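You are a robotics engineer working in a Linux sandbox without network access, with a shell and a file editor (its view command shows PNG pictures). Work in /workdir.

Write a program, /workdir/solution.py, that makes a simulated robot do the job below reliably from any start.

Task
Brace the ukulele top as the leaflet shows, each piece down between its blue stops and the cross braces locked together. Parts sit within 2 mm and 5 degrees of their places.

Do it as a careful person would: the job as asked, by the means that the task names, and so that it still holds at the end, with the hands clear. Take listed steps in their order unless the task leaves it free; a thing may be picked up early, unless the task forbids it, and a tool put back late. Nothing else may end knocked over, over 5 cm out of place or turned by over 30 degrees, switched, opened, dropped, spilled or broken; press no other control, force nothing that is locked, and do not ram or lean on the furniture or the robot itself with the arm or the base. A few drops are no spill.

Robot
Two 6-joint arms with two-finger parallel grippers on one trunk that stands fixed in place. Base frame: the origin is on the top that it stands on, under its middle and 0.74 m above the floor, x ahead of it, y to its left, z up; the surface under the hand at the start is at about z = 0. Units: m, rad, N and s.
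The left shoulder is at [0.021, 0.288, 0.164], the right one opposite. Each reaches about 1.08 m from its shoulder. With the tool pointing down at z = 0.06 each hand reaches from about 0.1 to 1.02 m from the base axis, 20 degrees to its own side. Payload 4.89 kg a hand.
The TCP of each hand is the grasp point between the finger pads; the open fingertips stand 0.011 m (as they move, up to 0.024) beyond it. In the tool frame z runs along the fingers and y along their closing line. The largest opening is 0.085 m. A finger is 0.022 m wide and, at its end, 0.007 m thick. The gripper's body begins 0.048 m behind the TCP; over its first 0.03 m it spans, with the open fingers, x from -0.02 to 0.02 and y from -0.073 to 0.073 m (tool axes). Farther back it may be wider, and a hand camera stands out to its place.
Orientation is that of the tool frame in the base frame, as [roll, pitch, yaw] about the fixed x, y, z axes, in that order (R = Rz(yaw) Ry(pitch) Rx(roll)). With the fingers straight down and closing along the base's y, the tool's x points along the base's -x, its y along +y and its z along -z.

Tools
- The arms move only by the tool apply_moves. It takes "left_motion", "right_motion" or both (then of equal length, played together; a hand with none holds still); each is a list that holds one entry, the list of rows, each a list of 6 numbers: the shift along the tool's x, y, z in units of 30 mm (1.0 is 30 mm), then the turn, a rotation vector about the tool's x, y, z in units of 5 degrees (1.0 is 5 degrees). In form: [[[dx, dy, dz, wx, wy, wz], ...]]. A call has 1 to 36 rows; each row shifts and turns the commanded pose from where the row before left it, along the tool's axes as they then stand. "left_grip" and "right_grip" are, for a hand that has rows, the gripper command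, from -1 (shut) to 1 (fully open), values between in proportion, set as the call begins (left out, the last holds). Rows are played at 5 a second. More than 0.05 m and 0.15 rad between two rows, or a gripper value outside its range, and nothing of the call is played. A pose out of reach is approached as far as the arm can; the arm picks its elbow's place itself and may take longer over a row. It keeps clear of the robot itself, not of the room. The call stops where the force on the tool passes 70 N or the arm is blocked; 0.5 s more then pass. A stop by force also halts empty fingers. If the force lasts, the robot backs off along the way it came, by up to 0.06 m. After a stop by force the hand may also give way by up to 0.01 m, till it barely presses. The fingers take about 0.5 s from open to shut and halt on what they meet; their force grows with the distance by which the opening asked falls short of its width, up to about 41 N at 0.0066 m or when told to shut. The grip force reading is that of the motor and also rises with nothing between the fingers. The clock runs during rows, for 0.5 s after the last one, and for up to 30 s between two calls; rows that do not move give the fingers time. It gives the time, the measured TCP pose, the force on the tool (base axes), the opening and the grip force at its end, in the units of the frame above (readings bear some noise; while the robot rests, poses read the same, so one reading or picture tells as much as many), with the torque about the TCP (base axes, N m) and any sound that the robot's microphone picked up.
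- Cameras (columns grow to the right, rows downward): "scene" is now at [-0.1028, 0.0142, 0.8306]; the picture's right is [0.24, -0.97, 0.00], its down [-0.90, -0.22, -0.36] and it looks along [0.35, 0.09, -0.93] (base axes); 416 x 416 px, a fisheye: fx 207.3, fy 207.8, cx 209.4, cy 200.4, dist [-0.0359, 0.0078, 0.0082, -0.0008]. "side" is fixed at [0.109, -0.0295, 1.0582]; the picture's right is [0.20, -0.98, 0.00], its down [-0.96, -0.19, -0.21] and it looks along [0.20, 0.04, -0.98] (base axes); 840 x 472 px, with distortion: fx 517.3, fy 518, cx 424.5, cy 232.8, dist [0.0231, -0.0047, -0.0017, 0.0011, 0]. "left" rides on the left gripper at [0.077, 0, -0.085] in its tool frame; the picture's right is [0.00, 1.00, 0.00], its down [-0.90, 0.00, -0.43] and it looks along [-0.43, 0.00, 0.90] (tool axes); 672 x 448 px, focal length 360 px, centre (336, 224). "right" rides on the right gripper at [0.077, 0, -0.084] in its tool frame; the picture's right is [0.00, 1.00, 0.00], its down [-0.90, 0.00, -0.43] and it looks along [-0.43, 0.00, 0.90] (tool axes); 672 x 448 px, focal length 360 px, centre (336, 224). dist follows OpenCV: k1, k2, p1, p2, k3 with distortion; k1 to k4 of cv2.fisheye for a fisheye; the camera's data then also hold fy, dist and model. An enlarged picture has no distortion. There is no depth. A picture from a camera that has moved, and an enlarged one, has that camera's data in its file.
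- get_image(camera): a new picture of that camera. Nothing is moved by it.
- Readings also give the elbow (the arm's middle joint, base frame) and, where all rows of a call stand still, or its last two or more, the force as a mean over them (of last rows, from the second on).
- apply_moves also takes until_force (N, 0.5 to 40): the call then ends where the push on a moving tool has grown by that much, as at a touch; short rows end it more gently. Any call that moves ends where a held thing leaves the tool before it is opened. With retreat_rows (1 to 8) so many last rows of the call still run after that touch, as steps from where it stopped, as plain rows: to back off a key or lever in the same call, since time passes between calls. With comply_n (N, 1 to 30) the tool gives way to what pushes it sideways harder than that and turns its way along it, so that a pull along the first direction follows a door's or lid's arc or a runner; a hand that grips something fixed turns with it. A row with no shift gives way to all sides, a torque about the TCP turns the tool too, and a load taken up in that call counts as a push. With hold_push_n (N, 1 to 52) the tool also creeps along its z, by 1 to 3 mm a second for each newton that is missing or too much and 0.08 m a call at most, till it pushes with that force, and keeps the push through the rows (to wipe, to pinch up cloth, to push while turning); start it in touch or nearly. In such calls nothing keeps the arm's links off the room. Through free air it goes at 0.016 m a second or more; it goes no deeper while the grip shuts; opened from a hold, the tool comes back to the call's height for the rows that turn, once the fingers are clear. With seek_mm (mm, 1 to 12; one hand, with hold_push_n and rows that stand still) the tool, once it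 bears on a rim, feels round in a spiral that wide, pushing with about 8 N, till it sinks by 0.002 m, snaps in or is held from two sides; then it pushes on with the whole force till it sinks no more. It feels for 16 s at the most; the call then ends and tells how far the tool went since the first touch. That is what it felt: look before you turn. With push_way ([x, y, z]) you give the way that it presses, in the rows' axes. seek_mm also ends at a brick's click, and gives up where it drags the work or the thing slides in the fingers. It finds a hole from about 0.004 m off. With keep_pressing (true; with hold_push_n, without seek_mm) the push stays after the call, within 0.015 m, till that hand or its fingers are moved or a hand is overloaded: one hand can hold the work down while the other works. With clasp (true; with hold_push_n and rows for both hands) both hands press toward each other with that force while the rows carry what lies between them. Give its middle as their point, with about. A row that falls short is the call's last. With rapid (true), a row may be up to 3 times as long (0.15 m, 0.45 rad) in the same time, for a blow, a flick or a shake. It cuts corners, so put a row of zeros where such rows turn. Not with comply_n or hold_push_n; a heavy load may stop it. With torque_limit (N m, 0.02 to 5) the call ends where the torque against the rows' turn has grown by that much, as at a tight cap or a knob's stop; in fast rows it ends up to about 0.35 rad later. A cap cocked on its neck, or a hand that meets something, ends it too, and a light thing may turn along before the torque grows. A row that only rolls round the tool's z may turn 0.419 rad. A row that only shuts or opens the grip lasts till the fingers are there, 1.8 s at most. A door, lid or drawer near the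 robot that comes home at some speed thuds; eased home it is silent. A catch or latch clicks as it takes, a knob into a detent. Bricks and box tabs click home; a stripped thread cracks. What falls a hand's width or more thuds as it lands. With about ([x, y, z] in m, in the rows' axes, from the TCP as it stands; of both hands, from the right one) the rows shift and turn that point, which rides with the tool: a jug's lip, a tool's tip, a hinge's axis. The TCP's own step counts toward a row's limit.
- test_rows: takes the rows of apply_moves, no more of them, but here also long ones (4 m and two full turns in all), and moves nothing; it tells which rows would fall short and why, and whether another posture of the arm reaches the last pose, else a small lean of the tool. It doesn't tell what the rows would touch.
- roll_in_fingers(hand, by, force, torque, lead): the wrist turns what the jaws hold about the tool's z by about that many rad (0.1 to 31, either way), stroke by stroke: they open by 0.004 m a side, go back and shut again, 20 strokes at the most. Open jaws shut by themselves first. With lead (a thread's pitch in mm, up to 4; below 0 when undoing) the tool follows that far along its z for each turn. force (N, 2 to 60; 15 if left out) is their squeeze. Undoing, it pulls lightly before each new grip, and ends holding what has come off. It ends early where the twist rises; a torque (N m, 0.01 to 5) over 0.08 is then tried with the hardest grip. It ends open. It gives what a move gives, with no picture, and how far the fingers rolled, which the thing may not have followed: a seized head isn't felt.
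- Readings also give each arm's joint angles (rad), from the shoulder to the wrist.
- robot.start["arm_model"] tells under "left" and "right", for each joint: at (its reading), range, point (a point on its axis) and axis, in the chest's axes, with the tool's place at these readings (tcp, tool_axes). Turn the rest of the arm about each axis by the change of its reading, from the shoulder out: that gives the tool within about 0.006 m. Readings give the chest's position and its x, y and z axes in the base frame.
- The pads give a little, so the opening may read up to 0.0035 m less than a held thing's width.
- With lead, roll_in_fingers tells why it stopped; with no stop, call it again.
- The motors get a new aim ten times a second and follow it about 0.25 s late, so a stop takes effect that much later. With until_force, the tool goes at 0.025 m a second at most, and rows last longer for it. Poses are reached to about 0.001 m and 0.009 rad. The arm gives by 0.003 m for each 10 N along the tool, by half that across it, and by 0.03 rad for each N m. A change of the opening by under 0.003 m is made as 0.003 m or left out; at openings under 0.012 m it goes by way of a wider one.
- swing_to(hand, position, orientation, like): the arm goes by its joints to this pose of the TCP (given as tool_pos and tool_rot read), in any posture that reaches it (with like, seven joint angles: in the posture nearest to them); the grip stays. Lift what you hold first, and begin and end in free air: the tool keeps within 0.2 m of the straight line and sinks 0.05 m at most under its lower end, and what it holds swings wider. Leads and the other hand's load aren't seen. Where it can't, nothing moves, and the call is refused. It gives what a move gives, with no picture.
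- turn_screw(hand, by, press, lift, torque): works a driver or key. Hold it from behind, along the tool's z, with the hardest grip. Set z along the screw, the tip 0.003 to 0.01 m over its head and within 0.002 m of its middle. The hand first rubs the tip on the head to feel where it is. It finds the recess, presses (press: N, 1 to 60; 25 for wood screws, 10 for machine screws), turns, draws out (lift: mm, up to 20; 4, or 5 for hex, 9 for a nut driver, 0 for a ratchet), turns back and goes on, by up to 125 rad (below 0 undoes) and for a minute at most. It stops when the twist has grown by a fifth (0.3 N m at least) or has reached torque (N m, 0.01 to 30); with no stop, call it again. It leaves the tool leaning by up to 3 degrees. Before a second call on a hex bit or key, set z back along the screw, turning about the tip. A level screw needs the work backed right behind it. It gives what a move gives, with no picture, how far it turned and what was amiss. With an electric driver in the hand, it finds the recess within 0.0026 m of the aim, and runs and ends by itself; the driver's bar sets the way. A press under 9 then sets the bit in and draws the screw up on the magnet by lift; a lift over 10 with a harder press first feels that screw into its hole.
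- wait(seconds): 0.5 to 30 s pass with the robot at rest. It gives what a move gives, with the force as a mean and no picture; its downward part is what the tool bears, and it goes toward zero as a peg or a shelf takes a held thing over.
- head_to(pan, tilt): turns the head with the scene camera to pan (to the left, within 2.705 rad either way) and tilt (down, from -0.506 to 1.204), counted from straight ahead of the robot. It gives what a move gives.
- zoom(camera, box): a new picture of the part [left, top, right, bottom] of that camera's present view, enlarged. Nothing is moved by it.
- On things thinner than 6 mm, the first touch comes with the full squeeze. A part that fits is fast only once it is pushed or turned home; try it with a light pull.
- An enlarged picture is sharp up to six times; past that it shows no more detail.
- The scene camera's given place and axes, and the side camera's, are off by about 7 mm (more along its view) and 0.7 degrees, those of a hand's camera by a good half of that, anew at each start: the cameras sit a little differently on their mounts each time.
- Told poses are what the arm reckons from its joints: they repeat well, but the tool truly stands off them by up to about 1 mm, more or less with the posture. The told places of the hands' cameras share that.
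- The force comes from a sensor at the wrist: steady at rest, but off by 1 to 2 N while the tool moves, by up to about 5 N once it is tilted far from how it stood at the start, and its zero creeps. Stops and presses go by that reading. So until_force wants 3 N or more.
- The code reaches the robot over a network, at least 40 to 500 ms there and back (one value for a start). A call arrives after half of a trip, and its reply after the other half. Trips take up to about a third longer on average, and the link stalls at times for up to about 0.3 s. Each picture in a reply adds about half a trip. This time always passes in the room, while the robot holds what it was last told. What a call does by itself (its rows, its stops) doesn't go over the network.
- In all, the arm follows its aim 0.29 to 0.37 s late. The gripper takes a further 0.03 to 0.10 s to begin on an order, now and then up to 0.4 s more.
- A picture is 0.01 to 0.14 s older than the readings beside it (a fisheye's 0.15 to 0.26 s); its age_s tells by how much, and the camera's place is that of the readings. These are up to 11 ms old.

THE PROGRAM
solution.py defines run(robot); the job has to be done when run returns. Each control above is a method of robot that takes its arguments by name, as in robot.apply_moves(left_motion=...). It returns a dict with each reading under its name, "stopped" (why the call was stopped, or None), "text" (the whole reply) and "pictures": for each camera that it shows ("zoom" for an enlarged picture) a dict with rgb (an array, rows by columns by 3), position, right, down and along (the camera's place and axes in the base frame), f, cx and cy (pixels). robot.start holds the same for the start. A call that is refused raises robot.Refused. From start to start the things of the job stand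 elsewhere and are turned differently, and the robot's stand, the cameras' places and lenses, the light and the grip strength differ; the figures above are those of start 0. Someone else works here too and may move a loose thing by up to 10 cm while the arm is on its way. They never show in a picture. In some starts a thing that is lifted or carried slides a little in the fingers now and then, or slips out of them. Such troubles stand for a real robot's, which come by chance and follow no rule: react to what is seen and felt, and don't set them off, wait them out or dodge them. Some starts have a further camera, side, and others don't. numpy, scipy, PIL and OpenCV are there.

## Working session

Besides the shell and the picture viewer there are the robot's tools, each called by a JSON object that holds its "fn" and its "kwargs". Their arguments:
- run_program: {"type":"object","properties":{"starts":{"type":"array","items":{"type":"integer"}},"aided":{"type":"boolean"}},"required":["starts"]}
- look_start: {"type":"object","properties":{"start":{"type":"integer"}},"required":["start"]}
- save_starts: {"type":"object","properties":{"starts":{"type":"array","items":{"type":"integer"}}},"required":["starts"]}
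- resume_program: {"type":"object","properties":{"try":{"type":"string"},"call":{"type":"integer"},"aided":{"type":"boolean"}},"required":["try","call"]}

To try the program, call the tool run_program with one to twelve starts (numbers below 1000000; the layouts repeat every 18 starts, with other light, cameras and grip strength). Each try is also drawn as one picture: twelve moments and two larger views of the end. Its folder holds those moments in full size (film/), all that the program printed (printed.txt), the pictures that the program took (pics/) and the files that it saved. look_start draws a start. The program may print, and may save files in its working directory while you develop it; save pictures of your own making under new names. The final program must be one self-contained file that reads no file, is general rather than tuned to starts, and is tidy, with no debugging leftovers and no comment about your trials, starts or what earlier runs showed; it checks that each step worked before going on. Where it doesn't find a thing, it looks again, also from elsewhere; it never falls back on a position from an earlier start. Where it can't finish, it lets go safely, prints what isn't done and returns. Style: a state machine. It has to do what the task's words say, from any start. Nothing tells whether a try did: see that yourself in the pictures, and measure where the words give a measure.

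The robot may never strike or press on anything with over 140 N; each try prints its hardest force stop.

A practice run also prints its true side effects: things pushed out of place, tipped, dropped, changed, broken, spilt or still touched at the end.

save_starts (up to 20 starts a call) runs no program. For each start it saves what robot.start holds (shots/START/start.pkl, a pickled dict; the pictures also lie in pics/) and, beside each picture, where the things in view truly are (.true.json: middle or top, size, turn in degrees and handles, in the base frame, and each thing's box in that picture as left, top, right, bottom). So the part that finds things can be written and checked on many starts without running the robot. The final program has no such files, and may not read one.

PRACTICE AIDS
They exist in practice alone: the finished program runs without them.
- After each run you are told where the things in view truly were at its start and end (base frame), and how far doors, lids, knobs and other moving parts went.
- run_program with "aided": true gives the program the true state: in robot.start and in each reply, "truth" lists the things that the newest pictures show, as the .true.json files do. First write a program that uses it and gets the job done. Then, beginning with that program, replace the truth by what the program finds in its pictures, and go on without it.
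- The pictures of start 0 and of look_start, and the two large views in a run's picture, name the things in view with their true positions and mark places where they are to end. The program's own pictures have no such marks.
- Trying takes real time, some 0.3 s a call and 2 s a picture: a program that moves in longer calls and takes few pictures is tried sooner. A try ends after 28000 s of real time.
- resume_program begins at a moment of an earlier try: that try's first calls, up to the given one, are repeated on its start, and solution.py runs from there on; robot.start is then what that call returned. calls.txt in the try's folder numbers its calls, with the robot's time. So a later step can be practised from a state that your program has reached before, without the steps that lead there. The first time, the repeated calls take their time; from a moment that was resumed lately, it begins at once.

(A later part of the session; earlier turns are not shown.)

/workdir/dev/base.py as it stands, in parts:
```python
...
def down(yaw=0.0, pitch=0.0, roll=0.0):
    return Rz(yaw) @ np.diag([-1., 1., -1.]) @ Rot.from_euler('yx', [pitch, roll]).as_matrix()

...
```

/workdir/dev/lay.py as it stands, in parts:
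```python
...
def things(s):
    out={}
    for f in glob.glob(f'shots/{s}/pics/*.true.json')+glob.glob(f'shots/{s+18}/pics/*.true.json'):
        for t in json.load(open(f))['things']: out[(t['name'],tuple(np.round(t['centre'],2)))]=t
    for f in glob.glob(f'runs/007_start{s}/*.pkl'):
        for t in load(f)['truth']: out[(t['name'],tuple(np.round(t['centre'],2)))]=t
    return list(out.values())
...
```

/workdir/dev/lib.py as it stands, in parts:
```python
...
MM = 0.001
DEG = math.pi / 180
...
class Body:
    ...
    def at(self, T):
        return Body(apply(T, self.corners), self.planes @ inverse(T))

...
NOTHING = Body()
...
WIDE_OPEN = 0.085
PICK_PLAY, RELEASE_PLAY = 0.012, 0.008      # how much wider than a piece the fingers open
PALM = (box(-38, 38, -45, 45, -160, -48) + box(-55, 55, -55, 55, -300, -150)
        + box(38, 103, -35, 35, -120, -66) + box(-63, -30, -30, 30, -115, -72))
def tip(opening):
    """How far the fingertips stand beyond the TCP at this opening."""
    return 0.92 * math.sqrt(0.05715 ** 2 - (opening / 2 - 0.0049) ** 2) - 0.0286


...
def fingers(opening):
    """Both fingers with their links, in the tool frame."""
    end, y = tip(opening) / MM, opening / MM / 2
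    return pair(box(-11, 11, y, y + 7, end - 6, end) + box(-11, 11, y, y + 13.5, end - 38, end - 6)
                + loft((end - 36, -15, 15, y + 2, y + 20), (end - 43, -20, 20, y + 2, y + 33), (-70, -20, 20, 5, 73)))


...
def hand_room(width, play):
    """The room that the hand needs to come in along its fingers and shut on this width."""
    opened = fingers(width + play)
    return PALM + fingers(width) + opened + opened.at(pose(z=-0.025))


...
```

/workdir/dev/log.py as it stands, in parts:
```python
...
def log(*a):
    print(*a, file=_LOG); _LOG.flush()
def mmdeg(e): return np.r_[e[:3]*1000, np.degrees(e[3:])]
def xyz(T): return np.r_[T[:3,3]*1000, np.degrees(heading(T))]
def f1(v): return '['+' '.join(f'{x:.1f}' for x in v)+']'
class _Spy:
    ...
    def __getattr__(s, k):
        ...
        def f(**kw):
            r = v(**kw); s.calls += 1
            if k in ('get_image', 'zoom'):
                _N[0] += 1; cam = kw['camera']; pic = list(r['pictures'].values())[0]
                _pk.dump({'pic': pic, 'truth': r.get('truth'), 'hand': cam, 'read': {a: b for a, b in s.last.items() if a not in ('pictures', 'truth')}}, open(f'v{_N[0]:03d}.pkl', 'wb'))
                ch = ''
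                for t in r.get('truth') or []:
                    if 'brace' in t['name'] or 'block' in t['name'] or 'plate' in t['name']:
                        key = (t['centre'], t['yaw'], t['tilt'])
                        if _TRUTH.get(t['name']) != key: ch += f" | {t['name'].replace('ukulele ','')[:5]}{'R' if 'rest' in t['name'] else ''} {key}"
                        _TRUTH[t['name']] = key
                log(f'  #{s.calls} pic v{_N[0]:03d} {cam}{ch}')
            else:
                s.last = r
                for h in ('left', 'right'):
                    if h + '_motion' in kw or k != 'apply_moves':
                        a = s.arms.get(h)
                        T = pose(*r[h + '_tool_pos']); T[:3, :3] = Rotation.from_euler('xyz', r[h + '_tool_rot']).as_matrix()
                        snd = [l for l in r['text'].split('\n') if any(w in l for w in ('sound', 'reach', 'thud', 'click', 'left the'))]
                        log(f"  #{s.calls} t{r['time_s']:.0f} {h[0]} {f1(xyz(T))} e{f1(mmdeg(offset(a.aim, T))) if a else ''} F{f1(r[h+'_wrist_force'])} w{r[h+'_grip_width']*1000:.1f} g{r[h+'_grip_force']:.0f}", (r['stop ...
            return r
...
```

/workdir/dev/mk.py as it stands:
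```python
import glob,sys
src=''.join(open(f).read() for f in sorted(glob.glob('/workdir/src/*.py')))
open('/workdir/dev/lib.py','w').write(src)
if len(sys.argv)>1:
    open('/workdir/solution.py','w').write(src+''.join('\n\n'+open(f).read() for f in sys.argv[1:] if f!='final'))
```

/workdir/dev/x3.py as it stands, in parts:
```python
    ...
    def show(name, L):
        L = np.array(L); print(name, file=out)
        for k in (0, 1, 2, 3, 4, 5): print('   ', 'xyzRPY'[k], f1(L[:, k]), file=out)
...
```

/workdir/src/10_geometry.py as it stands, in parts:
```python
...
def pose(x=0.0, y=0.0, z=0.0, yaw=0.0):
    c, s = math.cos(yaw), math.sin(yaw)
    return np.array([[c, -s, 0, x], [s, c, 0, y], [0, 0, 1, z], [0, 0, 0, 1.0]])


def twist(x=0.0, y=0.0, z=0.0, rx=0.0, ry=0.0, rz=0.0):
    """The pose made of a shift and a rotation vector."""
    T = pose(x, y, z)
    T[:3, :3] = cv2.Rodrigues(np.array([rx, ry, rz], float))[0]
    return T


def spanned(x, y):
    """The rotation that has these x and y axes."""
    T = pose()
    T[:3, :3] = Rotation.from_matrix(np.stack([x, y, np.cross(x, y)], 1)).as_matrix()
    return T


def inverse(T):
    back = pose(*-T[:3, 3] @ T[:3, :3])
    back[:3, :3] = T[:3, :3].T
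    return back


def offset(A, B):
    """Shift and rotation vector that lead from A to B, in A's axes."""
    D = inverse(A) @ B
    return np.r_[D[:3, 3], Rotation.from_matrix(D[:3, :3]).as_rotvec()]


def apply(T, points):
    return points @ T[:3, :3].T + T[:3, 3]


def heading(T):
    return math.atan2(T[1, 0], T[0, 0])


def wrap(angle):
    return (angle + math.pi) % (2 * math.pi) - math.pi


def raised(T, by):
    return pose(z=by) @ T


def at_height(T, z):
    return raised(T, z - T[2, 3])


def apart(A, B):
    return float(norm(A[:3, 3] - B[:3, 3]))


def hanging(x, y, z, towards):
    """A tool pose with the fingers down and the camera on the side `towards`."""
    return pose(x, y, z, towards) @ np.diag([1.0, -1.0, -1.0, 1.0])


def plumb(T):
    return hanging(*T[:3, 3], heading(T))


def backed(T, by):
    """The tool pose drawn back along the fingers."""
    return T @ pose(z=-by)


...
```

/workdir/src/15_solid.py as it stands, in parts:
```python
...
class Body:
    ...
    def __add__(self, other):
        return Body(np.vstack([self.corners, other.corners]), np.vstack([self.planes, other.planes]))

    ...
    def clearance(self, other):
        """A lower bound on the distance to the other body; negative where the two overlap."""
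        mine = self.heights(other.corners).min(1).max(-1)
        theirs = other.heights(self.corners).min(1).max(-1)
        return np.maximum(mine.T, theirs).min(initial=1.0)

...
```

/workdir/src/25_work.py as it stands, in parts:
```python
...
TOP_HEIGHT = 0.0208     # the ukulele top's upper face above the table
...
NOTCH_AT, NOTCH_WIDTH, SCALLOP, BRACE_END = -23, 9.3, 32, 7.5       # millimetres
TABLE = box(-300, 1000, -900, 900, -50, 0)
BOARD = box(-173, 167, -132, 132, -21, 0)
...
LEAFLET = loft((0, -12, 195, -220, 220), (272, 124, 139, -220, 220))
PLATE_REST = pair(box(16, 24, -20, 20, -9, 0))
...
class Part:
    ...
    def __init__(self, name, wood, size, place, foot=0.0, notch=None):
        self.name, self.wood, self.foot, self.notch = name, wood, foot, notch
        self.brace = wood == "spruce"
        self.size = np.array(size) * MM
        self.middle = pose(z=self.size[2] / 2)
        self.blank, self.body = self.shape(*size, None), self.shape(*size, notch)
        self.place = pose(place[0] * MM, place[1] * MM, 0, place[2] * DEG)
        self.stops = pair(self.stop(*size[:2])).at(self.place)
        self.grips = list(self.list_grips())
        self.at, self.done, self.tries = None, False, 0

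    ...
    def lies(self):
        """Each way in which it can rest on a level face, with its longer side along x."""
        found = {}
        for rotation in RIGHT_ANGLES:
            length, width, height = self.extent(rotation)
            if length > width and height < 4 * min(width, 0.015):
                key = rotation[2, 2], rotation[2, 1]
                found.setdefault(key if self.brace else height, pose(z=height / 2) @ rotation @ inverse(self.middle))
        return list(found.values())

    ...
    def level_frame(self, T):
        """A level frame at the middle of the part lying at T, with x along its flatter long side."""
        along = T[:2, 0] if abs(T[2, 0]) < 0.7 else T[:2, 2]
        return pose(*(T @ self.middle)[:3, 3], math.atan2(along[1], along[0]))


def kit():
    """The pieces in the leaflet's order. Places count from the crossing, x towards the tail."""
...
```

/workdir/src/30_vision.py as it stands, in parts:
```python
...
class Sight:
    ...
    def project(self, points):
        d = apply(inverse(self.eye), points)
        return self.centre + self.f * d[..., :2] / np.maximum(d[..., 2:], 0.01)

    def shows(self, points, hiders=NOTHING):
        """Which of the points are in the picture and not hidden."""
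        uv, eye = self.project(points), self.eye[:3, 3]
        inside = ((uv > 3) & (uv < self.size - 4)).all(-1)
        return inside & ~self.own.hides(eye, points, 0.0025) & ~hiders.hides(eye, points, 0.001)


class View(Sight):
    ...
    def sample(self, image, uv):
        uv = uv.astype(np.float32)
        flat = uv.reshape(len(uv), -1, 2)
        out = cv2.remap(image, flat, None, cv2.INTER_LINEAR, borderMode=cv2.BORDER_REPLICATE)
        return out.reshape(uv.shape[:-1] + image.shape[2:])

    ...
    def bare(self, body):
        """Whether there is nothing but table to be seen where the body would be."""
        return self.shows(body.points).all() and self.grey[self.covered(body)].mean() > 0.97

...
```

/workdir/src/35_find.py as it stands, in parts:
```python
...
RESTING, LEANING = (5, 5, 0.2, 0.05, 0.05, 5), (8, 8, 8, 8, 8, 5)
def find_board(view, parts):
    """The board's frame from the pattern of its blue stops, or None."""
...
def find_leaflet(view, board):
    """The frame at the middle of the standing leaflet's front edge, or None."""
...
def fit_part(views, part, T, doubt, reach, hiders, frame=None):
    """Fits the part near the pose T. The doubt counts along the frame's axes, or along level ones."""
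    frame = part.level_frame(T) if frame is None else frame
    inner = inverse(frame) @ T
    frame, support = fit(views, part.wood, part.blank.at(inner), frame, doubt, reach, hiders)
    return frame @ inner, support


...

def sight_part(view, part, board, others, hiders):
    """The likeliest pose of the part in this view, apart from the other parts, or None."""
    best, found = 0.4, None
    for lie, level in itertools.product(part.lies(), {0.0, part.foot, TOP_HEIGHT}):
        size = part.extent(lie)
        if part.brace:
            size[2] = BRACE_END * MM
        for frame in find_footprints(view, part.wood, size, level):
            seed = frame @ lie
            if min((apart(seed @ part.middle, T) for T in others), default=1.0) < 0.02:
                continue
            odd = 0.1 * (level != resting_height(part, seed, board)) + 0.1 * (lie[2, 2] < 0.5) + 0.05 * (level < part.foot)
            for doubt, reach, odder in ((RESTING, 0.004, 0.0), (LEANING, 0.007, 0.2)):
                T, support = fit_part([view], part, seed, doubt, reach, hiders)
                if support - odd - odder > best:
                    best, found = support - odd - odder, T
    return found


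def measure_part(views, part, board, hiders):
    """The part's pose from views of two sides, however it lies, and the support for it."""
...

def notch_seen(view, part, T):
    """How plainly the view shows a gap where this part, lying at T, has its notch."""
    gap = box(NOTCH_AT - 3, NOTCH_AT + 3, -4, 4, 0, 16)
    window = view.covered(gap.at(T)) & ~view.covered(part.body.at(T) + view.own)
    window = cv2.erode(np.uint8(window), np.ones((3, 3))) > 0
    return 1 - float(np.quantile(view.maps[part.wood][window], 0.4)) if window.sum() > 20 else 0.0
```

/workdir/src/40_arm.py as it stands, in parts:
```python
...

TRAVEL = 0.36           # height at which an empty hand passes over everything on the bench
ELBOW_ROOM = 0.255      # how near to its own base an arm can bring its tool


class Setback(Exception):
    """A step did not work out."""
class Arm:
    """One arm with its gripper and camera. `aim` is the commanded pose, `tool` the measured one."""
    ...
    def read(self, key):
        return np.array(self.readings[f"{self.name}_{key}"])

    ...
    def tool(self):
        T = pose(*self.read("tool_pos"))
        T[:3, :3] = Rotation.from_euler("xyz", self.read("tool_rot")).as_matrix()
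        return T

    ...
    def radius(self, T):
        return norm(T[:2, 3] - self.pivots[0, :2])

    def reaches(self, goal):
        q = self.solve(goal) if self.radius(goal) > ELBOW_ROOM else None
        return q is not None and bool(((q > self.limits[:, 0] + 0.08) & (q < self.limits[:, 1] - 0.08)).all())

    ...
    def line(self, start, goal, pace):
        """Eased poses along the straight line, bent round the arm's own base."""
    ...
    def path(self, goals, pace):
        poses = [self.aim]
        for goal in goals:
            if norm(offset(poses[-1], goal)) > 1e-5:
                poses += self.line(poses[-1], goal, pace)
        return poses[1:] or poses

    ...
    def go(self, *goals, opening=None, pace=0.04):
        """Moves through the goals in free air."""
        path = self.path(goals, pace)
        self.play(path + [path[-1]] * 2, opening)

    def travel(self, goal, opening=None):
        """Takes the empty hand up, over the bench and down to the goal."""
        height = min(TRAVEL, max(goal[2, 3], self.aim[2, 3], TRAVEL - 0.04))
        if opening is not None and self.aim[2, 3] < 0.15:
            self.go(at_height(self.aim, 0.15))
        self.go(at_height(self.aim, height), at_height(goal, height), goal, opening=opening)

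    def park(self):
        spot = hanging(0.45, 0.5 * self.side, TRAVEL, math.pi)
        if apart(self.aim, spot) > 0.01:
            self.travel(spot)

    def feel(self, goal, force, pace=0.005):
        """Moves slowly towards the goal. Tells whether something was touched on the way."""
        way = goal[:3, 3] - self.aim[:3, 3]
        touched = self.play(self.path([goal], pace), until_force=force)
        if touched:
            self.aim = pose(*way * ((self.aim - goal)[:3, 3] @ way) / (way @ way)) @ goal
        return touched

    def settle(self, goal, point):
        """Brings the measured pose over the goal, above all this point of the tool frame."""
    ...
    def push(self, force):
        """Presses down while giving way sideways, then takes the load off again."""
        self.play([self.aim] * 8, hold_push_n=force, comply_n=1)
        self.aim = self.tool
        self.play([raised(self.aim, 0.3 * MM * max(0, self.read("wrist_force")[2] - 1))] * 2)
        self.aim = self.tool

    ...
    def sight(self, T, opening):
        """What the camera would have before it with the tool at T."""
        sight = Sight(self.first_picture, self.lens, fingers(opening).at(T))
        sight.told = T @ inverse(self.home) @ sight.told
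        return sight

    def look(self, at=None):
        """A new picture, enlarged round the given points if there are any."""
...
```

```bash
cd /workdir && python3 - <<'E'
s=open('src/25_work.py').read()
s=s.replace("height < 4 * min(width, 0.015)","height < min(4.5 * width, 0.06)")
open('src/25_work.py','w').write(s)
s=open('src/40_arm.py').read()
s=s.replace("TRAVEL = 0.36 ","TRAVEL = 0.33 ")
s=s.replace("""        height = min(TRAVEL, max(goal[2, 3], self.aim[2, 3], TRAVEL - 0.04))
        if opening is not None and self.aim[2, 3] < 0.15:
            self.go(at_height(self.aim, 0.15))
""","""        height = max(TRAVEL, goal[2, 3], self.aim[2, 3])
        if opening is not None and self.aim[2, 3] < 0.12:
            self.go(at_height(self.aim, 0.15))
""")
s=s.replace("hanging(0.45, 0.5 * self.side, TRAVEL, math.pi)","hanging(0.45, 0.5 * self.side, 0.36, math.pi)")
s=s.replace("if self.radius(goal) > ELBOW_ROOM else None","if self.radius(goal) > ELBOW_ROOM and norm(goal[:2, 3]) > TRUNK_ROOM else None")
s=s.replace("can bring its tool\n","can bring its tool\nTRUNK_ROOM = 0.16\n")
open('src/40_arm.py','w').write(s)
s=open('src/35_find.py').read()
s=s.replace("def sight_part(view, part, board, others, hiders):\n    \"\"\"The likeliest pose of the part in this view, apart from the other parts, or None.\"\"\"",
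"def sight_part(view, part, board, ruled_out, hiders):\n    \"\"\"The likeliest pose of the part in this view, away from the places ruled out, or None.\"\"\"")
s=s.replace("if min((apart(seed @ part.middle, T) for T in others), default=1.0) < 0.02:","if any(norm((seed @ part.middle - T)[:2, 3]) < 0.015 for T in ruled_out):")
s=s.replace("def notch_seen(",'''def is_gone(view, part, hiders):
    """Whether the view shows that the part is not where it was."""
    along = np.linspace(-0.4, 0.4, 15)[:, None] * [part.size[0], 0, 0]
    points = apply(part.at @ part.middle, along)
    points = points[view.shows(points, hiders)]
    return len(points) > 5 and view.sample(view.maps[part.wood], view.project(points)).mean() < 0.25


def notch_seen(''')
open('src/35_find.py','w').write(s)
E
cat > src/50_plan.py <<'E'
# ---------------------------------------------------------------- planning

Hold = collections.namedtuple("Hold", "arm grip")
Plan = collections.namedtuple("Plan", "cost first last meeting slot")
Plan.__doc__ = """Who picks a part up, who sets it down, where it changes hands and where it goes."""


class Bench:
    """What is known of the bench, and which holds and ways that leaves free."""

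    def __init__(self, arms):
        self.arms, self.parts = arms, kit()
        self.stops = sum((part.stops for part in self.parts), NOTHING)
        self.board = None
        self.leaflet = self.plate_rest = NOTHING
        self.side_views, self.failed_picks = [], []

    def floor(self):
        return TABLE + BOARD.at(self.board) + self.plate_rest

    def pieces(self, *without):
        return sum((p.body.at(p.at) for p in self.parts if p.at is not None and p not in without), NOTHING)

    def obstacles(self, *without):
        return self.pieces(*without) + self.leaflet + self.stops.at(self.board)

    def crowding(self, body, *without):
        """A cost for how narrowly the body fits in, or None if it does not."""
        floor = self.floor()
        if body.clearance(floor) < 0:
            return None
        room = body.clearance(self.obstacles(*without) + floor.at(pose(z=-0.008)))
        return 4 * max(0, 1 - room / 0.008) ** 2 if room > 0.002 else None

    def picks(self, part, *away):
        """The holds by which the part can be lifted, with their costs."""
        lifted = part.body.at(raised(part.at, 0.006)) + part.body.at(raised(part.at, 0.016))
        if lifted.clearance(self.pieces(part, *away)) < -0.002:
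            return
        for grip in part.grips:
            T = part.at @ grip.pose
            crowding = self.crowding(hand_room(grip.width, PICK_PLAY).at(T), part, *away) if T[2, 2] < -0.65 else None
            for arm in self.arms if crowding is not None else ():
                if arm.reaches(T) and arm.reaches(backed(T, 0.09)):
                    across = 10 * max(0, arm.side * (self.board[1, 3] - T[1, 3]))
                    outwards = 20 * max(0, abs((T @ pose(0.1))[1, 3]) - 0.42)
                    failed = sum(a is arm and norm(offset(T, F) * ([1] * 3 + [0.02] * 3)) < 0.008 for a, F in self.failed_picks)
                    yield grip.cost + crowding + across + outwards + 10 * (1 + T[2, 2]) + 2 * failed, Hold(arm, grip)

    def slots(self, part, hold, *away):
        """The ways round in which the part, so held, goes into its place, with their costs."""
        arm, grip = hold
        loose = self.pieces(part, *away, *(p for p in self.parts if p.done))
        for slot in part.slots():
            T = arm.board @ slot @ grip.pose
            if T[2, 2] < -0.99 and part.body.at(arm.board @ slot).clearance(loose) > 0.003 and arm.reaches(T):
                crowding = self.crowding(hand_room(grip.width, RELEASE_PLAY).at(T), part, *away)
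                if crowding is not None:
                    yield crowding, slot

    def meeting(self, part, first, last):
        """A pose of the part at which one hand can give it to the other, or None."""
        ways = [hold.grip.pose[:3, 2] for hold in (first, last)]
        leans = [np.array([0, -hold.arm.side, -1]) / math.sqrt(2) for hold in (first, last)]
        turn = spanned(*leans) @ inverse(spanned(*ways)) @ inverse(part.middle)
        body = part.body + sum((hand_room(h.grip.width, PICK_PLAY).at(h.grip.pose) for h in (first, last)), NOTHING)
        spots = itertools.product((0.33, 0.28), (-0.2, -0.1, 0.1, 0.2), (0.11, 0.14))
        for spot in sorted(spots, key=lambda s: s[2] + apart(pose(*s), part.at)):
            T = pose(*spot) @ turn
            if (body.at(T).clearance(self.obstacles(part) + self.floor()) > 0.02
                    and all(h.arm.reaches(backed(T @ h.grip.pose, by)) for h in (first, last) for by in (0, 0.09))):
                return T
        return None

    def relays(self, part, first):
        """The holds, a quarter turn round, by which the other hand can take the part over."""
        arm = next(arm for arm in self.arms if arm is not first.arm)
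        giving = hand_room(first.grip.width, PICK_PLAY).at(first.grip.pose)
        for grip in part.grips:
            turn = inverse(first.grip.pose) @ grip.pose
            if abs(turn[0, 0]) > 0.5 > abs(turn[2, 2]):
                if giving.clearance(hand_room(grip.width, PICK_PLAY).at(grip.pose)) > 0.004:
                    yield Hold(arm, grip)

    def plan_relayed(self, part, picks, slots):
        plans = [Plan(cost + last.grip.cost + more, first, last, None, slot)
                 for cost, first in picks[:12] for last in self.relays(part, first) for more, slot in slots(last)]
        for plan in sorted(plans, key=lambda plan: plan.cost):
            meeting = self.meeting(part, plan.first, plan.last)
            if meeting is not None:
                return plan._replace(meeting=meeting)
        return None

    def plan_placing(self, part, *away):
        """The best plan that puts the part in its place, if these other parts were away."""
        picks, plans = sorted(self.picks(part, *away), key=lambda pick: pick[0]), []
        for cost, hold in picks:
            for more, slot in self.slots(part, hold, *away):
                turn = hold.arm.turn(part.at @ hold.grip.pose, self.board @ slot @ hold.grip.pose)
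                plans.append(Plan(cost + more + 0.15 * abs(turn), hold, hold, None, slot))
        if plans:
            return min(plans, key=lambda plan: plan.cost)
        return self.plan_relayed(part, picks, lambda hold: self.slots(part, hold, *away))

    def plan_aside(self, part, turn_over):
        """The best plan that lays the part on a free spot, on another face if that is asked for."""
        picks = sorted(self.picks(part), key=lambda pick: pick[0])
        plan = self.plan_relayed(part, picks, lambda hold: [(0, None)]) if turn_over else None
        return plan or next((Plan(cost, hold, hold, None, None) for cost, hold in picks), None)

    def free_spot(self, part, arm, held):
        """A tool pose, near the hand, that stands the held part on bare table with room round it."""
        taken = self.obstacles(part) + BOARD.at(self.board) + self.plate_rest
        load = part.blank.at(held)
        z = load.points[:, 2].max()
        spots = [hanging(x, y, z, heading(arm.aim) + turn) for x in np.arange(0.14, 0.56, 0.02)
                 for y in np.arange(-0.32, 0.41, 0.02) for turn in np.arange(4) * math.pi / 2]
        spots.sort(key=lambda T: apart(T, arm.aim) + 0.05 * abs(wrap(heading(T) - heading(arm.aim))))
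        for room, T in itertools.product((0.06, 0.03), spots):
            if (load.at(T).clearance(taken) > room and (PALM + fingers(WIDE_OPEN)).at(T).clearance(taken) > 0.01
                    and any(view.bare((load + fingers(WIDE_OPEN / 2)).at(T)) for view in self.side_views) and arm.reaches(T)):
                return T
        raise Setback("there is no free spot on the table")

    def route(self, part, arm, held, goal):
        """The lowest way on which the held part and the hand pass clear of everything."""
        load = part.body.at(held) + PALM + fingers(arm.opening)
        obstacles, start = self.obstacles(part) + self.floor(), arm.aim
        room = min(0.015, 0.9 * min(load.at(T).clearance(self.leaflet) for T in (start, goal)))
        middle = self.board[:2, 3]
        detours = [[], [pose(-0.06) @ start], [hanging(*middle, 0, heading(start))], [hanging(*middle, 0, heading(goal))]]
        for height, detour in itertools.product(np.arange(max(start[2, 3], goal[2, 3]), 0.42, 0.008), detours):
            goals = [at_height(T, height) for T in (start, *detour, goal)]
            poses = (T for a, b in zip(goals, goals[1:]) for T in arm.line(a, b, 0.015))
            if all(load.at(T).clearance(obstacles) > room for T in poses) and all(map(arm.reaches, goals[1:-1])):
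                return goals + [goal]
        raise Setback("there is no free way")

    def viewpoints(self, part):
        """An arm and two poses from which it sees the whole part, as far apart as may be."""
        frame = at_height(part.level_frame(part.at), TRAVEL) @ pose(yaw=(0, 0.35, -0.35)[part.tries % 3])
        points, options = part.blank.at(part.at).points, []
        for arm, yaw in itertools.product(self.arms, np.arange(0, 4, 2 if part.brace else 1) * math.pi / 2):
            spots = [frame @ pose(yaw=yaw) @ hanging(0.04, y, 0, 0) for y in (-0.21, -0.1, 0, 0.1, 0.21)]
            spots = [T for T in spots if T[0, 3] > 0.18 and arm.side * T[1, 3] > -0.3 and arm.reaches(T)
                     and arm.sight(T, arm.opening).shows(points, self.leaflet).all()]
            if len(spots) > 1:
                ends = sorted((spots[0], spots[-1]), key=lambda T: apart(T, arm.aim))
                across = max(0, arm.side * (self.board[1, 3] - part.at[1, 3]))
                options.append((apart(*ends) - across - 0.01 * abs(arm.turn(arm.aim, ends[0])), arm, ends))
        if not options:
            raise Setback("there is no clear view of it")
        return max(options, key=lambda option: option[0])[1:]


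E
cat > src/60_job.py <<'E'
# ---------------------------------------------------------------- the job

MOST_TRIES, MOST_SETBACKS = 14, 50
LOOKOUT = 0.36
STATIONS = ([hanging(0.36, y, LOOKOUT, math.copysign(math.pi / 2, -y)) for y in (0.27, 0.05, -0.27)]
            + [hanging(x, y, LOOKOUT, math.pi) for x in (0.22, 0.52) for y in (0.2, -0.2)]
            + [hanging(0.42, y, LOOKOUT, 0) for y in (0.42, 0, -0.42)])
NUDGES = (0.6, -0.6, 1.2, -1.2, 0.0)        # millimetres, tried in turn where the joint does not take


class Job:
    """The state machine. Each state is a method that returns the next state."""

    def __init__(self, robot):
        self.robot = robot
        self.arms = [Arm(robot, "right", -1), Arm(robot, "left", 1)]
        self.bench = Bench(self.arms)
        self.parts = self.bench.parts
        self.arm, self.part = self.arms[0], self.parts[0]
        self.plan = self.held = self.failed = None
        self.stations, self.false_leads = list(STATIONS), []

    def run(self):
        state, setbacks = self.survey, 0
        while state:
            try:
                state = state()
            except (Setback, self.robot.Refused) as trouble:
                print(f"{self.part.name}, {state.__name__}: {trouble}")
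                setbacks, self.failed = setbacks + 1, state
                state = None if state == self.finish else self.recover if setbacks < MOST_SETBACKS else self.finish
        undone = [part.name for part in self.parts if not part.done]
        print("Not in place: " + ", ".join(undone) if undone else "The top is braced.")

    # ------------------------------------------------------------ states

    def survey(self):
        """Each hand learns the board's place and its camera's mount, and looks over its side."""
        bench = self.bench
        for arm in (arm for arm in self.arms if arm.board is None):
            towards = -arm.side * math.pi / 2
            side_view = self.look_from(arm, hanging(0.36, 0.27 * arm.side, LOOKOUT, towards))
            for x, y in ((0.36, 0.05), (0.3, -0.05), (0.42, 0.15)):
                views = [self.look_from(arm, hanging(x, y, LOOKOUT, towards))]
                board = find_board(views[0], self.parts)
                if board is not None:
                    break
            else:
                return self.finish
            x, y = board[:2, 3]
            if bench.leaflet is NOTHING:
                front = find_leaflet(self.look_from(arm, hanging(x - 0.03, y + 0.03 * arm.side, 0.34, math.pi) @ twist(ry=-0.5)), board)
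                bench.leaflet = NOTHING if front is None else LEAFLET.at(front)
            views.append(self.look_from(arm, hanging(x, y, 0.2, -towards)))
            arm.go(hanging(x, y, 0.2, math.pi), hanging(x, y, 0.12, math.pi))
            views.append(arm.look())
            for some, reach in ((views[:2], 0.012), (views, 0.004)):
                board, support = fit(some, "stop", bench.stops, board, (10, 10, 0.3, 0.05, 0.05, 3), reach, calibrate=True)
            if support < 0.6:
                raise Setback("the stops are not plain to see")
            bench.board = arm.board = board
            bench.side_views.append(side_view)
            self.notice(side_view, [part for part in self.parts if part.brace == (arm.side < 0)])
        return self.choose

    def choose(self):
        """Turns to the next piece in the leaflet's order."""
        undone = [part for part in self.parts if not part.done]
        if not undone:
            return self.inspect
        self.part = undone[0]
        if self.part.tries > MOST_TRIES:
            return self.finish
        if self.stations and any(part.at is None for part in undone):
            return self.search
        if self.part.at is None:
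            self.part.tries += MOST_TRIES // 2
            self.stations, self.false_leads = list(STATIONS), []
            return self.choose
        return self.study

    def search(self):
        """Looks for missing pieces from the next station."""
        station = self.stations.pop(0)
        arms = [arm for arm in self.arms if arm.reaches(station)]
        if arms:
            arm = min(arms, key=lambda arm: arm.radius(station) - 0.15 * (arm is self.arm))
            self.notice(self.look_from(arm, station), self.parts)
        return self.choose

    def study(self):
        """Looks at the piece from two sides to learn how it lies and which piece it is."""
        part, bench = self.part, self.bench
        arm, spots = bench.viewpoints(part)
        views = [self.look_from(arm, spot, part.blank.at(part.at).points) for spot in spots]
        T, support = measure_part(views, part, bench.board, bench.obstacles(part))
        if support < 0.55:
            self.false_leads.append(part.at @ part.middle)
            raise Setback("it is not where it was seen")
        part.at = T
        if part.foot and abs(T[2, 3] - part.foot) < 0.001:
            bench.plate_rest = PLATE_REST.at(T)
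        if not part.notch:
            return self.decide
        guesses = [(max(notch_seen(view, brace, T @ pose(yaw=yaw)) for view in views), i, yaw)
                   for i, brace in enumerate(self.parts) if brace.notch and not brace.done for yaw in (0, math.pi)]
        (second, _, _), (best, i, yaw) = sorted(guesses)[-2:]
        if best < second + 0.2:
            raise Setback("its notch is not plain to see")
        brace = self.parts[i]
        part.at, brace.at = brace.at, T @ pose(yaw=yaw)
        return self.decide if brace is part else self.choose

    def decide(self):
        """Plans the piece's way to its place or, if there is none, what to move aside first."""
        part, bench = self.part, self.bench
        if part is not next(part for part in self.parts if not part.done):
            self.plan = bench.plan_aside(part, turn_over=False)
        else:
            self.plan = bench.plan_placing(part)
            if self.plan is None:
                others = [other for other in self.parts[self.parts.index(part) + 1:] if other.at is not None]
                others.sort(key=lambda other: other.body.at(other.at).clearance(part.body.at(part.at)))
                for away in [[other] for other in others] + list(itertools.combinations(others, 2)):
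                    if bench.plan_placing(part, *away):
                        self.part, away[0].done = away[0], False
                        return self.study
                self.plan = bench.plan_aside(part, turn_over=abs(part.at[2, 2]) < 0.7 or (part.brace and part.at[2, 2] < 0))
        if self.plan is None:
            raise Setback("there is no room to take hold of it")
        return self.pick

    def pick(self):
        """Takes hold of the piece, after a last look at it and its neighbours."""
        part, (arm, grip) = self.part, self.plan.first
        part.tries += 1
        view = self.look_from(arm, backed(part.at @ grip.pose, 0.09), opening=grip.width + PICK_PLAY)
        if self.notice(view, self.parts):
            return self.choose
        self.take(self.plan.first, view, RESTING, self.bench.obstacles(part))
        self.refit_held((8, 1, 0.5, 0.1, 0.3, 1), 0.01)
        return self.hand_over if self.plan.meeting is not None else self.deliver()

    def hand_over(self):
        """Gives a piece that lay on its side to the other hand, a quarter turn round."""
        (giver, grip), taker = self.plan.first, self.plan.last.arm
        self.carry(self.plan.meeting @ grip.pose)
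        self.part.at = giver.tool @ self.held
        taker.travel(backed(self.part.at @ self.plan.last.grip.pose, 0.09), self.plan.last.grip.width + PICK_PLAY)
        self.take(self.plan.last, taker.look(), (4, 3, 3, 1, 2, 2), (PALM + fingers(giver.opening)).at(giver.tool))
        giver.grip(grip.width + PICK_PLAY)
        giver.go(backed(giver.aim, 0.08), pace=0.015)
        giver.park()
        self.refit_held((5, 1, 2, 0.5, 2, 1), 0.008)
        return self.deliver()

    def set_aside(self):
        """Lays the held piece on a free spot of the table."""
        arm = self.arm
        spot = self.bench.free_spot(self.part, arm, self.held)
        self.carry(raised(spot, 0.018))
        arm.feel(raised(spot, -0.006), 5, 0.002)
        self.release(arm.tool @ self.held)
        return self.choose

    def seat(self):
        """Lines the held piece up with its stops and lowers it between them."""
        arm, part = self.arm, self.part
        hover = 0.034 if part.notch == "down" else 0.025
        self.carry(raised(plumb(arm.board @ self.plan.slot @ inverse(self.held)), hover))
        nudge, nudges = [0.0, 0.0], [itertools.cycle(NUDGES), itertools.cycle(NUDGES)]
        for _ in range(8):
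            goal, point = self.line_up(nudge)
            arm.go(raised(goal, hover - 0.012), pace=0.005)
            arm.settle(goal, point)
            if not arm.feel(raised(arm.aim, 0.005 - hover), 4, 0.0015):
                raise Setback("it did not touch down")
            gap = arm.tool[2, 3] - goal[2, 3]
            if gap < (0.0055 if part.notch == "down" else 0.011):
                arm.push(10)
                gap = arm.tool[2, 3] - goal[2, 3]
            elif part.notch == "down":
                axis = int(gap > 0.012)
                nudge[axis] = next(nudges[axis]) * MM
            if gap < 0.0035:
                self.release(arm.board @ self.plan.slot)
                return self.check
            arm.go(at_height(arm.aim, goal[2, 3] + hover), pace=0.005)
        raise Setback("it does not go down between its stops")

    def check(self):
        """Sees that the piece lies between its stops, and presses on it to feel that it is down."""
        arm, part = self.arm, self.part
        part.at = arm.board @ part.place
        seen = self.in_place(arm.look(), part)
        if seen is None:
            raise Setback("it does not lie between its stops")
        for x in (-0.2, 0.2) if part.brace else (0,):
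            top = hanging(*apply(part.at, part.size * (x, 0, 1)) + (0, 0, tip(0.0)), heading(arm.aim))
            arm.go(raised(top, 0.025), raised(top, 0.008), opening=0.0)
            touched = arm.feel(raised(top, -0.005), 8, 0.002)
            gap = arm.tool[2, 3] - top[2, 3]
            arm.go(raised(arm.aim, 0.025))
            if not touched or abs(gap) > 0.0015:
                raise Setback("it is not down")
        part.done, part.miss = True, seen
        return self.choose

    def inspect(self):
        """Looks the finished top over, and takes up again whatever has left its place."""
        arm, doubtful = self.arm, list(self.parts)
        for x, y, towards in ((0, -0.04, -math.pi / 2), (0, 0.04, math.pi / 2), (-0.04, 0, math.pi), (0, 0, 0)):
            station = hanging(*arm.board[:2, 3] + (x, y), 0.24, towards)
            if doubtful and arm.reaches(station):
                view = self.look_from(arm, station)
                doubtful = [part for part in doubtful if self.in_place(view, part) is None]
        for part in doubtful:
            self.lose(part)
        return self.choose if doubtful else self.finish

    def recover(self):
        """Frees the hands after a setback and has the piece looked for again."""
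        for arm in self.arms:
            if arm is not self.arm and arm.aim[2, 3] < 0.25:
                self.withdraw(arm)
                arm.park()
        if self.arm.holding and self.failed in (self.hand_over, self.seat):
            return self.set_aside
        self.let_go(self.arm)
        if any(arm.board is None for arm in self.arms):
            return self.survey
        self.lose(self.part)
        return self.choose

    def finish(self):
        """Sets down whatever is held and takes both hands away."""
        for arm in self.arms:
            self.let_go(arm)
            arm.park()

    # ------------------------------------------------------------ steps that states share

    def look_from(self, arm, station, at=None, opening=None):
        for other in self.arms:
            if other is not arm:
                other.park()
        self.arm = arm
        arm.travel(station, opening)
        return arm.look(at)

    def lose(self, part):
        """Forgets where the piece is and plans to look for it, first round that place."""
        self.stations = list(STATIONS)
        if part.at is not None:
            x, y = (self.arm.tool if part is self.part and self.held is not None else part.at)[:2, 3]
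            self.stations[:0] = [pose(x, y, 0, towards) @ hanging(0.04, 0, LOOKOUT, 0) for towards in (math.pi, math.pi / 2)]
        part.at, part.done, self.held = None, False, None
        part.tries += 1

    def notice(self, view, parts):
        """Brings the places of these loose pieces up to date. Tells whether one had been moved."""
        bench, loose = self.bench, [part for part in parts if not part.done]
        gone = [part for part in loose if part.at is not None and is_gone(view, part, bench.obstacles(part))]
        for part in gone:
            self.lose(part)
        for part in loose:
            if part.at is None:
                ruled_out = [other.at @ other.middle for other in self.parts if other.at is not None and other.wood == part.wood]
                ruled_out += [A for A, B in itertools.combinations(self.false_leads, 2) if apart(A, B) < 0.015]
                part.at = sight_part(view, part, bench.board, ruled_out, bench.obstacles())
        return bool(gone)

    def take(self, hold, view, doubt, hiders):
        """Corrects the piece's pose from the view, goes in by feel and shuts the fingers on it."""
        part, (arm, grip), failed = self.part, hold, self.bench.failed_picks
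        part.at, support = fit_part([view], part, part.at, doubt, 0.005, hiders)
        if support < 0.5:
            raise Setback("it is not where it was seen")
        T = part.at @ grip.pose
        deeper = 0.001 * min(2, sum(apart(T, F) < 0.03 for _, F in failed))
        failed.append((arm, T))
        arm.go(backed(T, grip.depth + 0.03))
        if arm.feel(backed(T, -deeper), 5):
            if offset(arm.tool, T)[2] > max(0.002, grip.depth - 0.006):
                raise Setback("the fingers met something")
            arm.go(backed(arm.aim, 0.001 + tip(grip.width) - tip(arm.opening)))
        arm.grip(0.0)
        if not arm.holding or abs(arm.opening - grip.width) > 0.003:
            raise Setback("the fingers did not shut on it")
        failed.pop()
        miss = offset(T, arm.tool)
        self.arm, self.held = arm, pose(-miss[0], 0, -miss[2]) @ inverse(grip.pose)

    def refit_held(self, doubt, reach):
        """Measures how the piece sits in the fingers. Gives the view."""
        arm = self.arm
        view, tips = arm.look(), arm.tool @ pose(z=tip(arm.opening) - 0.005)
        T, support = fit_part([view], self.part, arm.tool @ self.held, doubt, reach, NOTHING, tips)
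        if support < 0.4:
            raise Setback("it does not sit right in the fingers")
        self.held = inverse(arm.tool) @ T
        return view

    def deliver(self):
        return self.set_aside if self.plan.slot is None else self.seat

    def carry(self, goal):
        self.arm.go(*self.bench.route(self.part, self.arm, self.held, goal), pace=0.02)
        if not self.arm.holding:
            raise Setback("it slipped out of the fingers")

    def see_board(self, view, hiders):
        """The board's frame as this view shows it."""
        board, support = fit([view], "stop", self.bench.stops, self.arm.board, (3, 3, 1.5, 0, 0, 0.7), 0.004, hiders)
        if support < 0.5:
            raise Setback("the stops are not plain to see")
        return board

    def line_up(self, nudge):
        """The tool pose that seats the held piece, and the point in the hand that matters most."""
        arm, part, slot = self.arm, self.part, self.plan.slot
        view = self.refit_held((0.7, 0.7, 2, 0.5, 1, 1), 0.006)
        part.at = arm.tool @ self.held
        board = at_height(self.see_board(view, self.bench.pieces()), arm.board[2, 3])
        anchor = apply(part.place, np.array([NOTCH_AT * MM if part.notch else 0, 0, 0]))
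        shift = part.place[:3, :2] @ nudge
        if part.notch == "down":
            shift += next(other.miss for other in self.parts if other.notch == "up")
        goal = plumb(board @ slot @ inverse(self.held))
        point = apply(self.held @ inverse(slot), anchor)
        return pose(*apply(board, anchor + shift) - apply(goal, point)) @ goal, point

    def in_place(self, view, part):
        """The piece's small shift from its place, in the board's axes, or None if it is not there."""
        board = self.see_board(view, self.bench.pieces())
        hiders = self.bench.pieces(part) + self.bench.stops.at(board)
        T, support = fit_part([view], part, board @ part.place, (2, 2, 0.2, 0.05, 0.05, 2), 0.003, hiders)
        miss = offset(board @ part.place, T)
        if support < 0.5 or norm(miss[:2]) > 0.0016 or abs(miss[5]) > 3.5 * DEG:
            return None
        return part.place[:3, :2] @ np.clip(miss[:2], -0.0005, 0.0005)

    def release(self, at):
        self.withdraw(self.arm)
        self.part.at, self.held = at, None

    def withdraw(self, arm):
        """Opens the fingers, if they hold something, and draws them back."""
        if arm.holding:
            arm.grip(arm.opening + RELEASE_PLAY)
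        arm.go(backed(arm.aim, 0.07), pace=0.015)

    def let_go(self, arm):
        """Lowers what the hand holds until it rests, and leaves it there."""
        if arm.holding:
            arm.feel(at_height(arm.aim, 0.0), 5)
        if arm.aim[2, 3] < 0.25:
            self.withdraw(arm)


def run(robot):
    Job(robot).run()
E
python3 - <<'E'
s=open('/workdir/src/25_work.py').read()
s=s.replace("self.at, self.done, self.tries = None, False, 0","self.at, self.done, self.miss, self.tries = None, False, None, 0")
open('/workdir/src/25_work.py','w').write(s)
E
cat > dev/trace.py <<'E'
import time as _time, traceback as _tb
def _short(v):
    if isinstance(v, np.ndarray) and v.shape == (4, 4): return f1(xyz(v)) + f'^{math.degrees(math.acos(min(1,max(-1,v[2,2])))):.0f}'
    if isinstance(v, (float, np.floating)): return f'{v:.2f}'
    if isinstance(v, tuple): return '(' + ' '.join(map(_short, v)) + ')'
    if isinstance(v, Arm): return v.name
    return str(v)
_fit0 = fit
def fit(views, material, body, guess, doubt, reach, hiders=NOTHING, calibrate=False):
    T, s = _fit0(views, material, body, guess, doubt, reach, hiders, calibrate)
    if not _QUIET[0]: log(f'    fit {material} {f1(mmdeg(offset(guess, T)))} {s:.2f}')
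    return T, s
_QUIET = [0]
def _quiet(name, show):
    f = globals()[name]
    def g(*a, **k):
        _QUIET[0] += 1
        try: r = f(*a, **k)
        finally: _QUIET[0] -= 1
        show(a, r); return r
    globals()[name] = g
_quiet('sight_part', lambda a, r: log('   sight', a[1].name, _short(r)))
_quiet('measure_part', lambda a, r: log('   measure', a[1].name, _short(r)))
_quiet('notch_seen', lambda a, r: r > 0.15 and log('   notch', a[1].name, _short(a[2]), _short(r)))
def _state(name):
    f = getattr(Job, name)
    def g(self):
        log(f'== {name} {self.part.name} t{self.arm.readings["time_s"]:.0f} call{self.robot.calls} cpu{_time.process_time():.0f}')
        try: r = f(self)
        except Setback as e: log('!! SETBACK', self.part.name, name, str(e)[:90]); raise
        if name == 'decide' and self.plan:
            p = self.plan; log('   plan', _short((p.cost, p.first.arm, p.first.grip.pose, p.first.grip.width * 1000, p.last.arm, p.last.grip.pose, p.meeting, p.slot)))
        return r
    g.__name__ = name; setattr(Job, name, g)
for _n in 'survey choose search study decide pick hand_over set_aside seat check inspect recover finish'.split(): _state(_n)
_lu = Job.line_up
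def _line_up(self, nudge):
    g, p = _lu(self, nudge); _G[0] = g; log('   goal', _short(g), 'nudge', f1(np.array(nudge) * 1000), 'held', f1(mmdeg(offset(pose(), self.held @ self.plan.last.grip.pose)))); return g, p
Job.line_up = _line_up; _G = [None]
_feel = Arm.feel
def _feel2(self, goal, force, pace=0.005):
    r = _feel(self, goal, force, pace)
    if force == 4: log('   touch', r, f1(mmdeg(offset(_G[0], self.tool))))
    if force == 8: log('   press', r, f'{(self.tool[2,3]-goal[2,3]-0.005)*1000:.2f}')
    return r
Arm.feel = _feel2
_push = Arm.push
def _push2(self, force):
    _push(self, force); log('   pushed', f1(mmdeg(offset(_G[0], self.tool))))
Arm.push = _push2
def run(robot):
    robot = _Spy(robot); job = Job(robot); robot.arms = {a.name: a for a in job.arms}; robot.last = robot.start
    job.run()
    log('END', [p.done for p in job.parts], f't{job.arm.readings["time_s"]:.0f} calls{robot.calls} cpu{_time.process_time():.0f}')
E
python3 - <<'E'
s=open('/workdir/dev/log.py').read()
s=s.replace("F{f1(r[h+'_wrist_force'])} w","F{f1(r[h+'_wrist_force'])} M{f1(np.array(r[h+'_ft_torque'])*10)} w")
open('/workdir/dev/log.py','w').write(s)
E
python3 dev/mk.py dev/log.py dev/trace.py && cat > dev/t7.py <<'E'
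# offline planning over all layouts
from lay import *
class Fake: pass
for s in range(18):
    Fake.start=load(f'shots/{s}/start.pkl') if os.path.exists(f'shots/{s}/start.pkl') else load(f'shots/{s+18}/start.pkl')
    job=Job(Fake); b=job.bench; th=things(s); tr={t['name'].replace('ukulele ',''):t for t in th}
    leaf=min([t for t in th if t['name']=='leaflet'],key=lambda t:abs(t['centre'][1]))
    F=pose(*leaf['centre'][:2],0,(leaf['yaw']+90+90)%180*DEG-90*DEG)@pose(-0.0965+0.007)
    b.leaflet=LEAFLET.at(F); b.board=pose(0.318 if F[0,3]<0.54 else 0.368,round((F[1,3]-0.016)/0.05).__mul__(0.05).__add__(0.016).clip(0.016,0.116) if 0 else float(np.clip(round((F[1,3]-0.016)/0.05)*0.05+0.016,0.016,0.116)),TOP_HEIGHT,-90*DEG)
    for a in job.arms: a.board=b.board
    for p in job.parts: t=tr[p.name]; p.at=pose(*t['centre'][:2],p.foot,t['yaw']*DEG)
    b.plate_rest=PLATE_REST.at(job.parts[0].at)
    out=f'{s}:'; t0=time.time()
    for p in job.parts:
        arm,ends=b.viewpoints(p)
        pl=b.plan_placing(p)
        if pl is None: out+=f' | {p.name[:3]} NONE'
        else:
            a,g=pl.first; a.aim=p.at@g.pose; a.readings=dict(a.readings); a.readings[a.name+'_grip_width']=g.width
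            r=b.route(p,a,inverse(g.pose),raised(b.board@pl.slot@g.pose,0.025))
            out+=f' | {p.name[:3]} {arm.name[0]}{apart(*ends)*100:.0f} {a.name[0]} {pl.cost:.1f} x{g.pose[0,3]*1000:.0f} w{g.width*1000:.0f} h{(r[0][2,3]-g.pose[2,3])*1000:.0f}'+('v' if len(r)>3 else '')
        p.at=b.board@p.place; p.done=True
    print(out,round(time.time()-t0,1))
E
python3 dev/t7.py
```

```text
0: | bri l42 l 0.5 x0 w24 h46 | low r21 r 0.6 x18 w8 h46 | upp r21 l 4.5 x-45 w8 h54 | str r42 r 0.6 x0 w8 h54v | end l42 l 0.3 x0 w14 h54 | nec l21 r 2.5 x0 w28 h46 2.2
1: | bri l42 l 0.5 x0 w24 h46 | low NONE | upp NONE | str r42 r 0.6 x0 w8 h54 | end l42 l 0.3 x0 w14 h54 | nec NONE 1.2
2: | bri l42 l 0.4 x0 w24 h46 | low r31 r 0.5 x18 w8 h46 | upp r21 r 0.8 x18 w8 h54 | str r31 r 0.6 x0 w8 h54 | end l42 l 0.7 x0 w52 h46 | nec l11 r 3.8 x0 w28 h46 1.4
3: | bri NONE | low NONE | upp r42 r 0.5 x18 w8 h54 | str r42 r 0.7 x0 w8 h54 | end l42 l 0.3 x0 w14 h54 | nec l31 l 0.4 x0 w28 h46 1.5
4: | bri l42 l 1.4 x-8 w24 h46 | low r42 r 0.6 x18 w8 h46 | upp r42 r 0.8 x18 w8 h54 | str r42 r 0.5 x0 w8 h62v | end l42 l 0.3 x0 w14 h54 | nec l11 r 2.4 x0 w28 h46 2.3
5: | bri NONE | low r42 r 0.6 x18 w8 h46 | upp r42 r 0.7 x18 w8 h54 | str r42 r 0.6 x0 w8 h54v | end l42 l 0.4 x0 w14 h54 | nec l11 l 0.4 x0 w28 h54 1.9
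6: | bri NONE | low r42 r 0.6 x18 w8 h46 | upp r42 r 0.8 x18 w8 h54 | str r42 r 0.7 x0 w8 h54 | end l42 l 0.4 x0 w14 h54 | nec l42 l 0.3 x0 w28 h46 1.6
7: | bri l31 l 0.4 x0 w24 h46 | low r42 r 0.6 x18 w8 h46 | upp r42 l 3.7 x18 w8 h54 | str r42 r 1.3 x-8 w8 h70v | end l42 l 0.4 x0 w14 h54 | nec l31 l 1.0 x8 w28 h46 1.6
8: | bri l42 l 2.2 x-8 w24 h46 | low r42 r 0.9 x-45 w8 h46 | upp r42 r 0.8 x18 w8 h54 | str r42 r 0.7 x0 w8 h54 | end l42 l 0.3 x0 w14 h54 | nec l21 r 2.3 x0 w28 h46 1.6
9: | bri NONE | low r42 r 0.6 x18 w8 h46 | upp r42 r 0.8 x18 w8 h54 | str r42 r 1.4 x-18 w8 h70v | end l42 l 0.4 x0 w14 h54 | nec l42 l 0.3 x0 w28 h46 1.4
10: | bri l42 r 2.9 x0 w24 h46 | low r31 r 0.6 x18 w8 h46 | upp r31 r 0.7 x18 w8 h54 | str r42 r 0.5 x0 w8 h54v | end l42 l 0.4 x0 w14 h54 | nec l31 l 0.5 x0 w44 h46 1.6
11: | bri l31 l 0.4 x0 w24 h46 | low r42 r 2.2 x18 w8 h46 | upp r42 l 3.8 x18 w8 h54 | str r42 r 0.5 x0 w8 h54 | end l42 l 0.4 x0 w14 h54 | nec l42 l 0.5 x0 w28 h46 2.2
12: | bri l42 l 0.5 x0 w24 h46 | low r42 r 0.8 x18 w8 h46 | upp r42 r 0.8 x18 w8 h54 | str r42 r 0.6 x0 w8 h54v | end l42 l 0.3 x0 w14 h54 | nec l42 l 0.6 x0 w44 h46 2.3
13: | bri l42 l 0.4 x0 w24 h46 | low r31 r 0.6 x18 w8 h46 | upp r42 l 4.4 x18 w8 h54 | str r42 r 0.5 x0 w8 h54 | end l42 l 0.4 x0 w14 h54 | nec l42 l 0.4 x0 w28 h46 2.4
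14: | bri l42 l 0.5 x0 w24 h46 | low r31 r 0.6 x18 w8 h46 | upp r21 r 0.8 x18 w8 h54 | str r42 r 0.7 x0 w8 h54 | end l42 l 0.3 x0 w14 h54 | nec l31 l 0.4 x0 w28 h46 2.7
15: | bri l11 r 3.5 x0 w24 h46 | low l10 r 0.6 x18 w8 h46 | upp r42 r 0.8 x18 w8 h54 | str r31 r 0.6 x0 w8 h54 | end l42 l 0.3 x0 w14 h54 | nec l42 l 0.3 x0 w28 h46 2.5
16: | bri l42 l 0.5 x0 w24 h46 | low NONE | upp r42 l 3.2 x18 w8 h54 | str r42 r 0.7 x0 w8 h54 | end l42 l 0.3 x0 w14 h54 | nec l31 l 0.4 x0 w28 h46 2.9
17: | bri l42 l 0.4 x0 w24 h46 | low r42 r 0.6 x18 w8 h46 | upp r31 r 0.5 x18 w8 h54 | str r42 r 0.6 x0 w8 h54 | end l42 l 0.4 x0 w14 h54 | nec l31 r 2.0 x0 w28 h46 2.3
```

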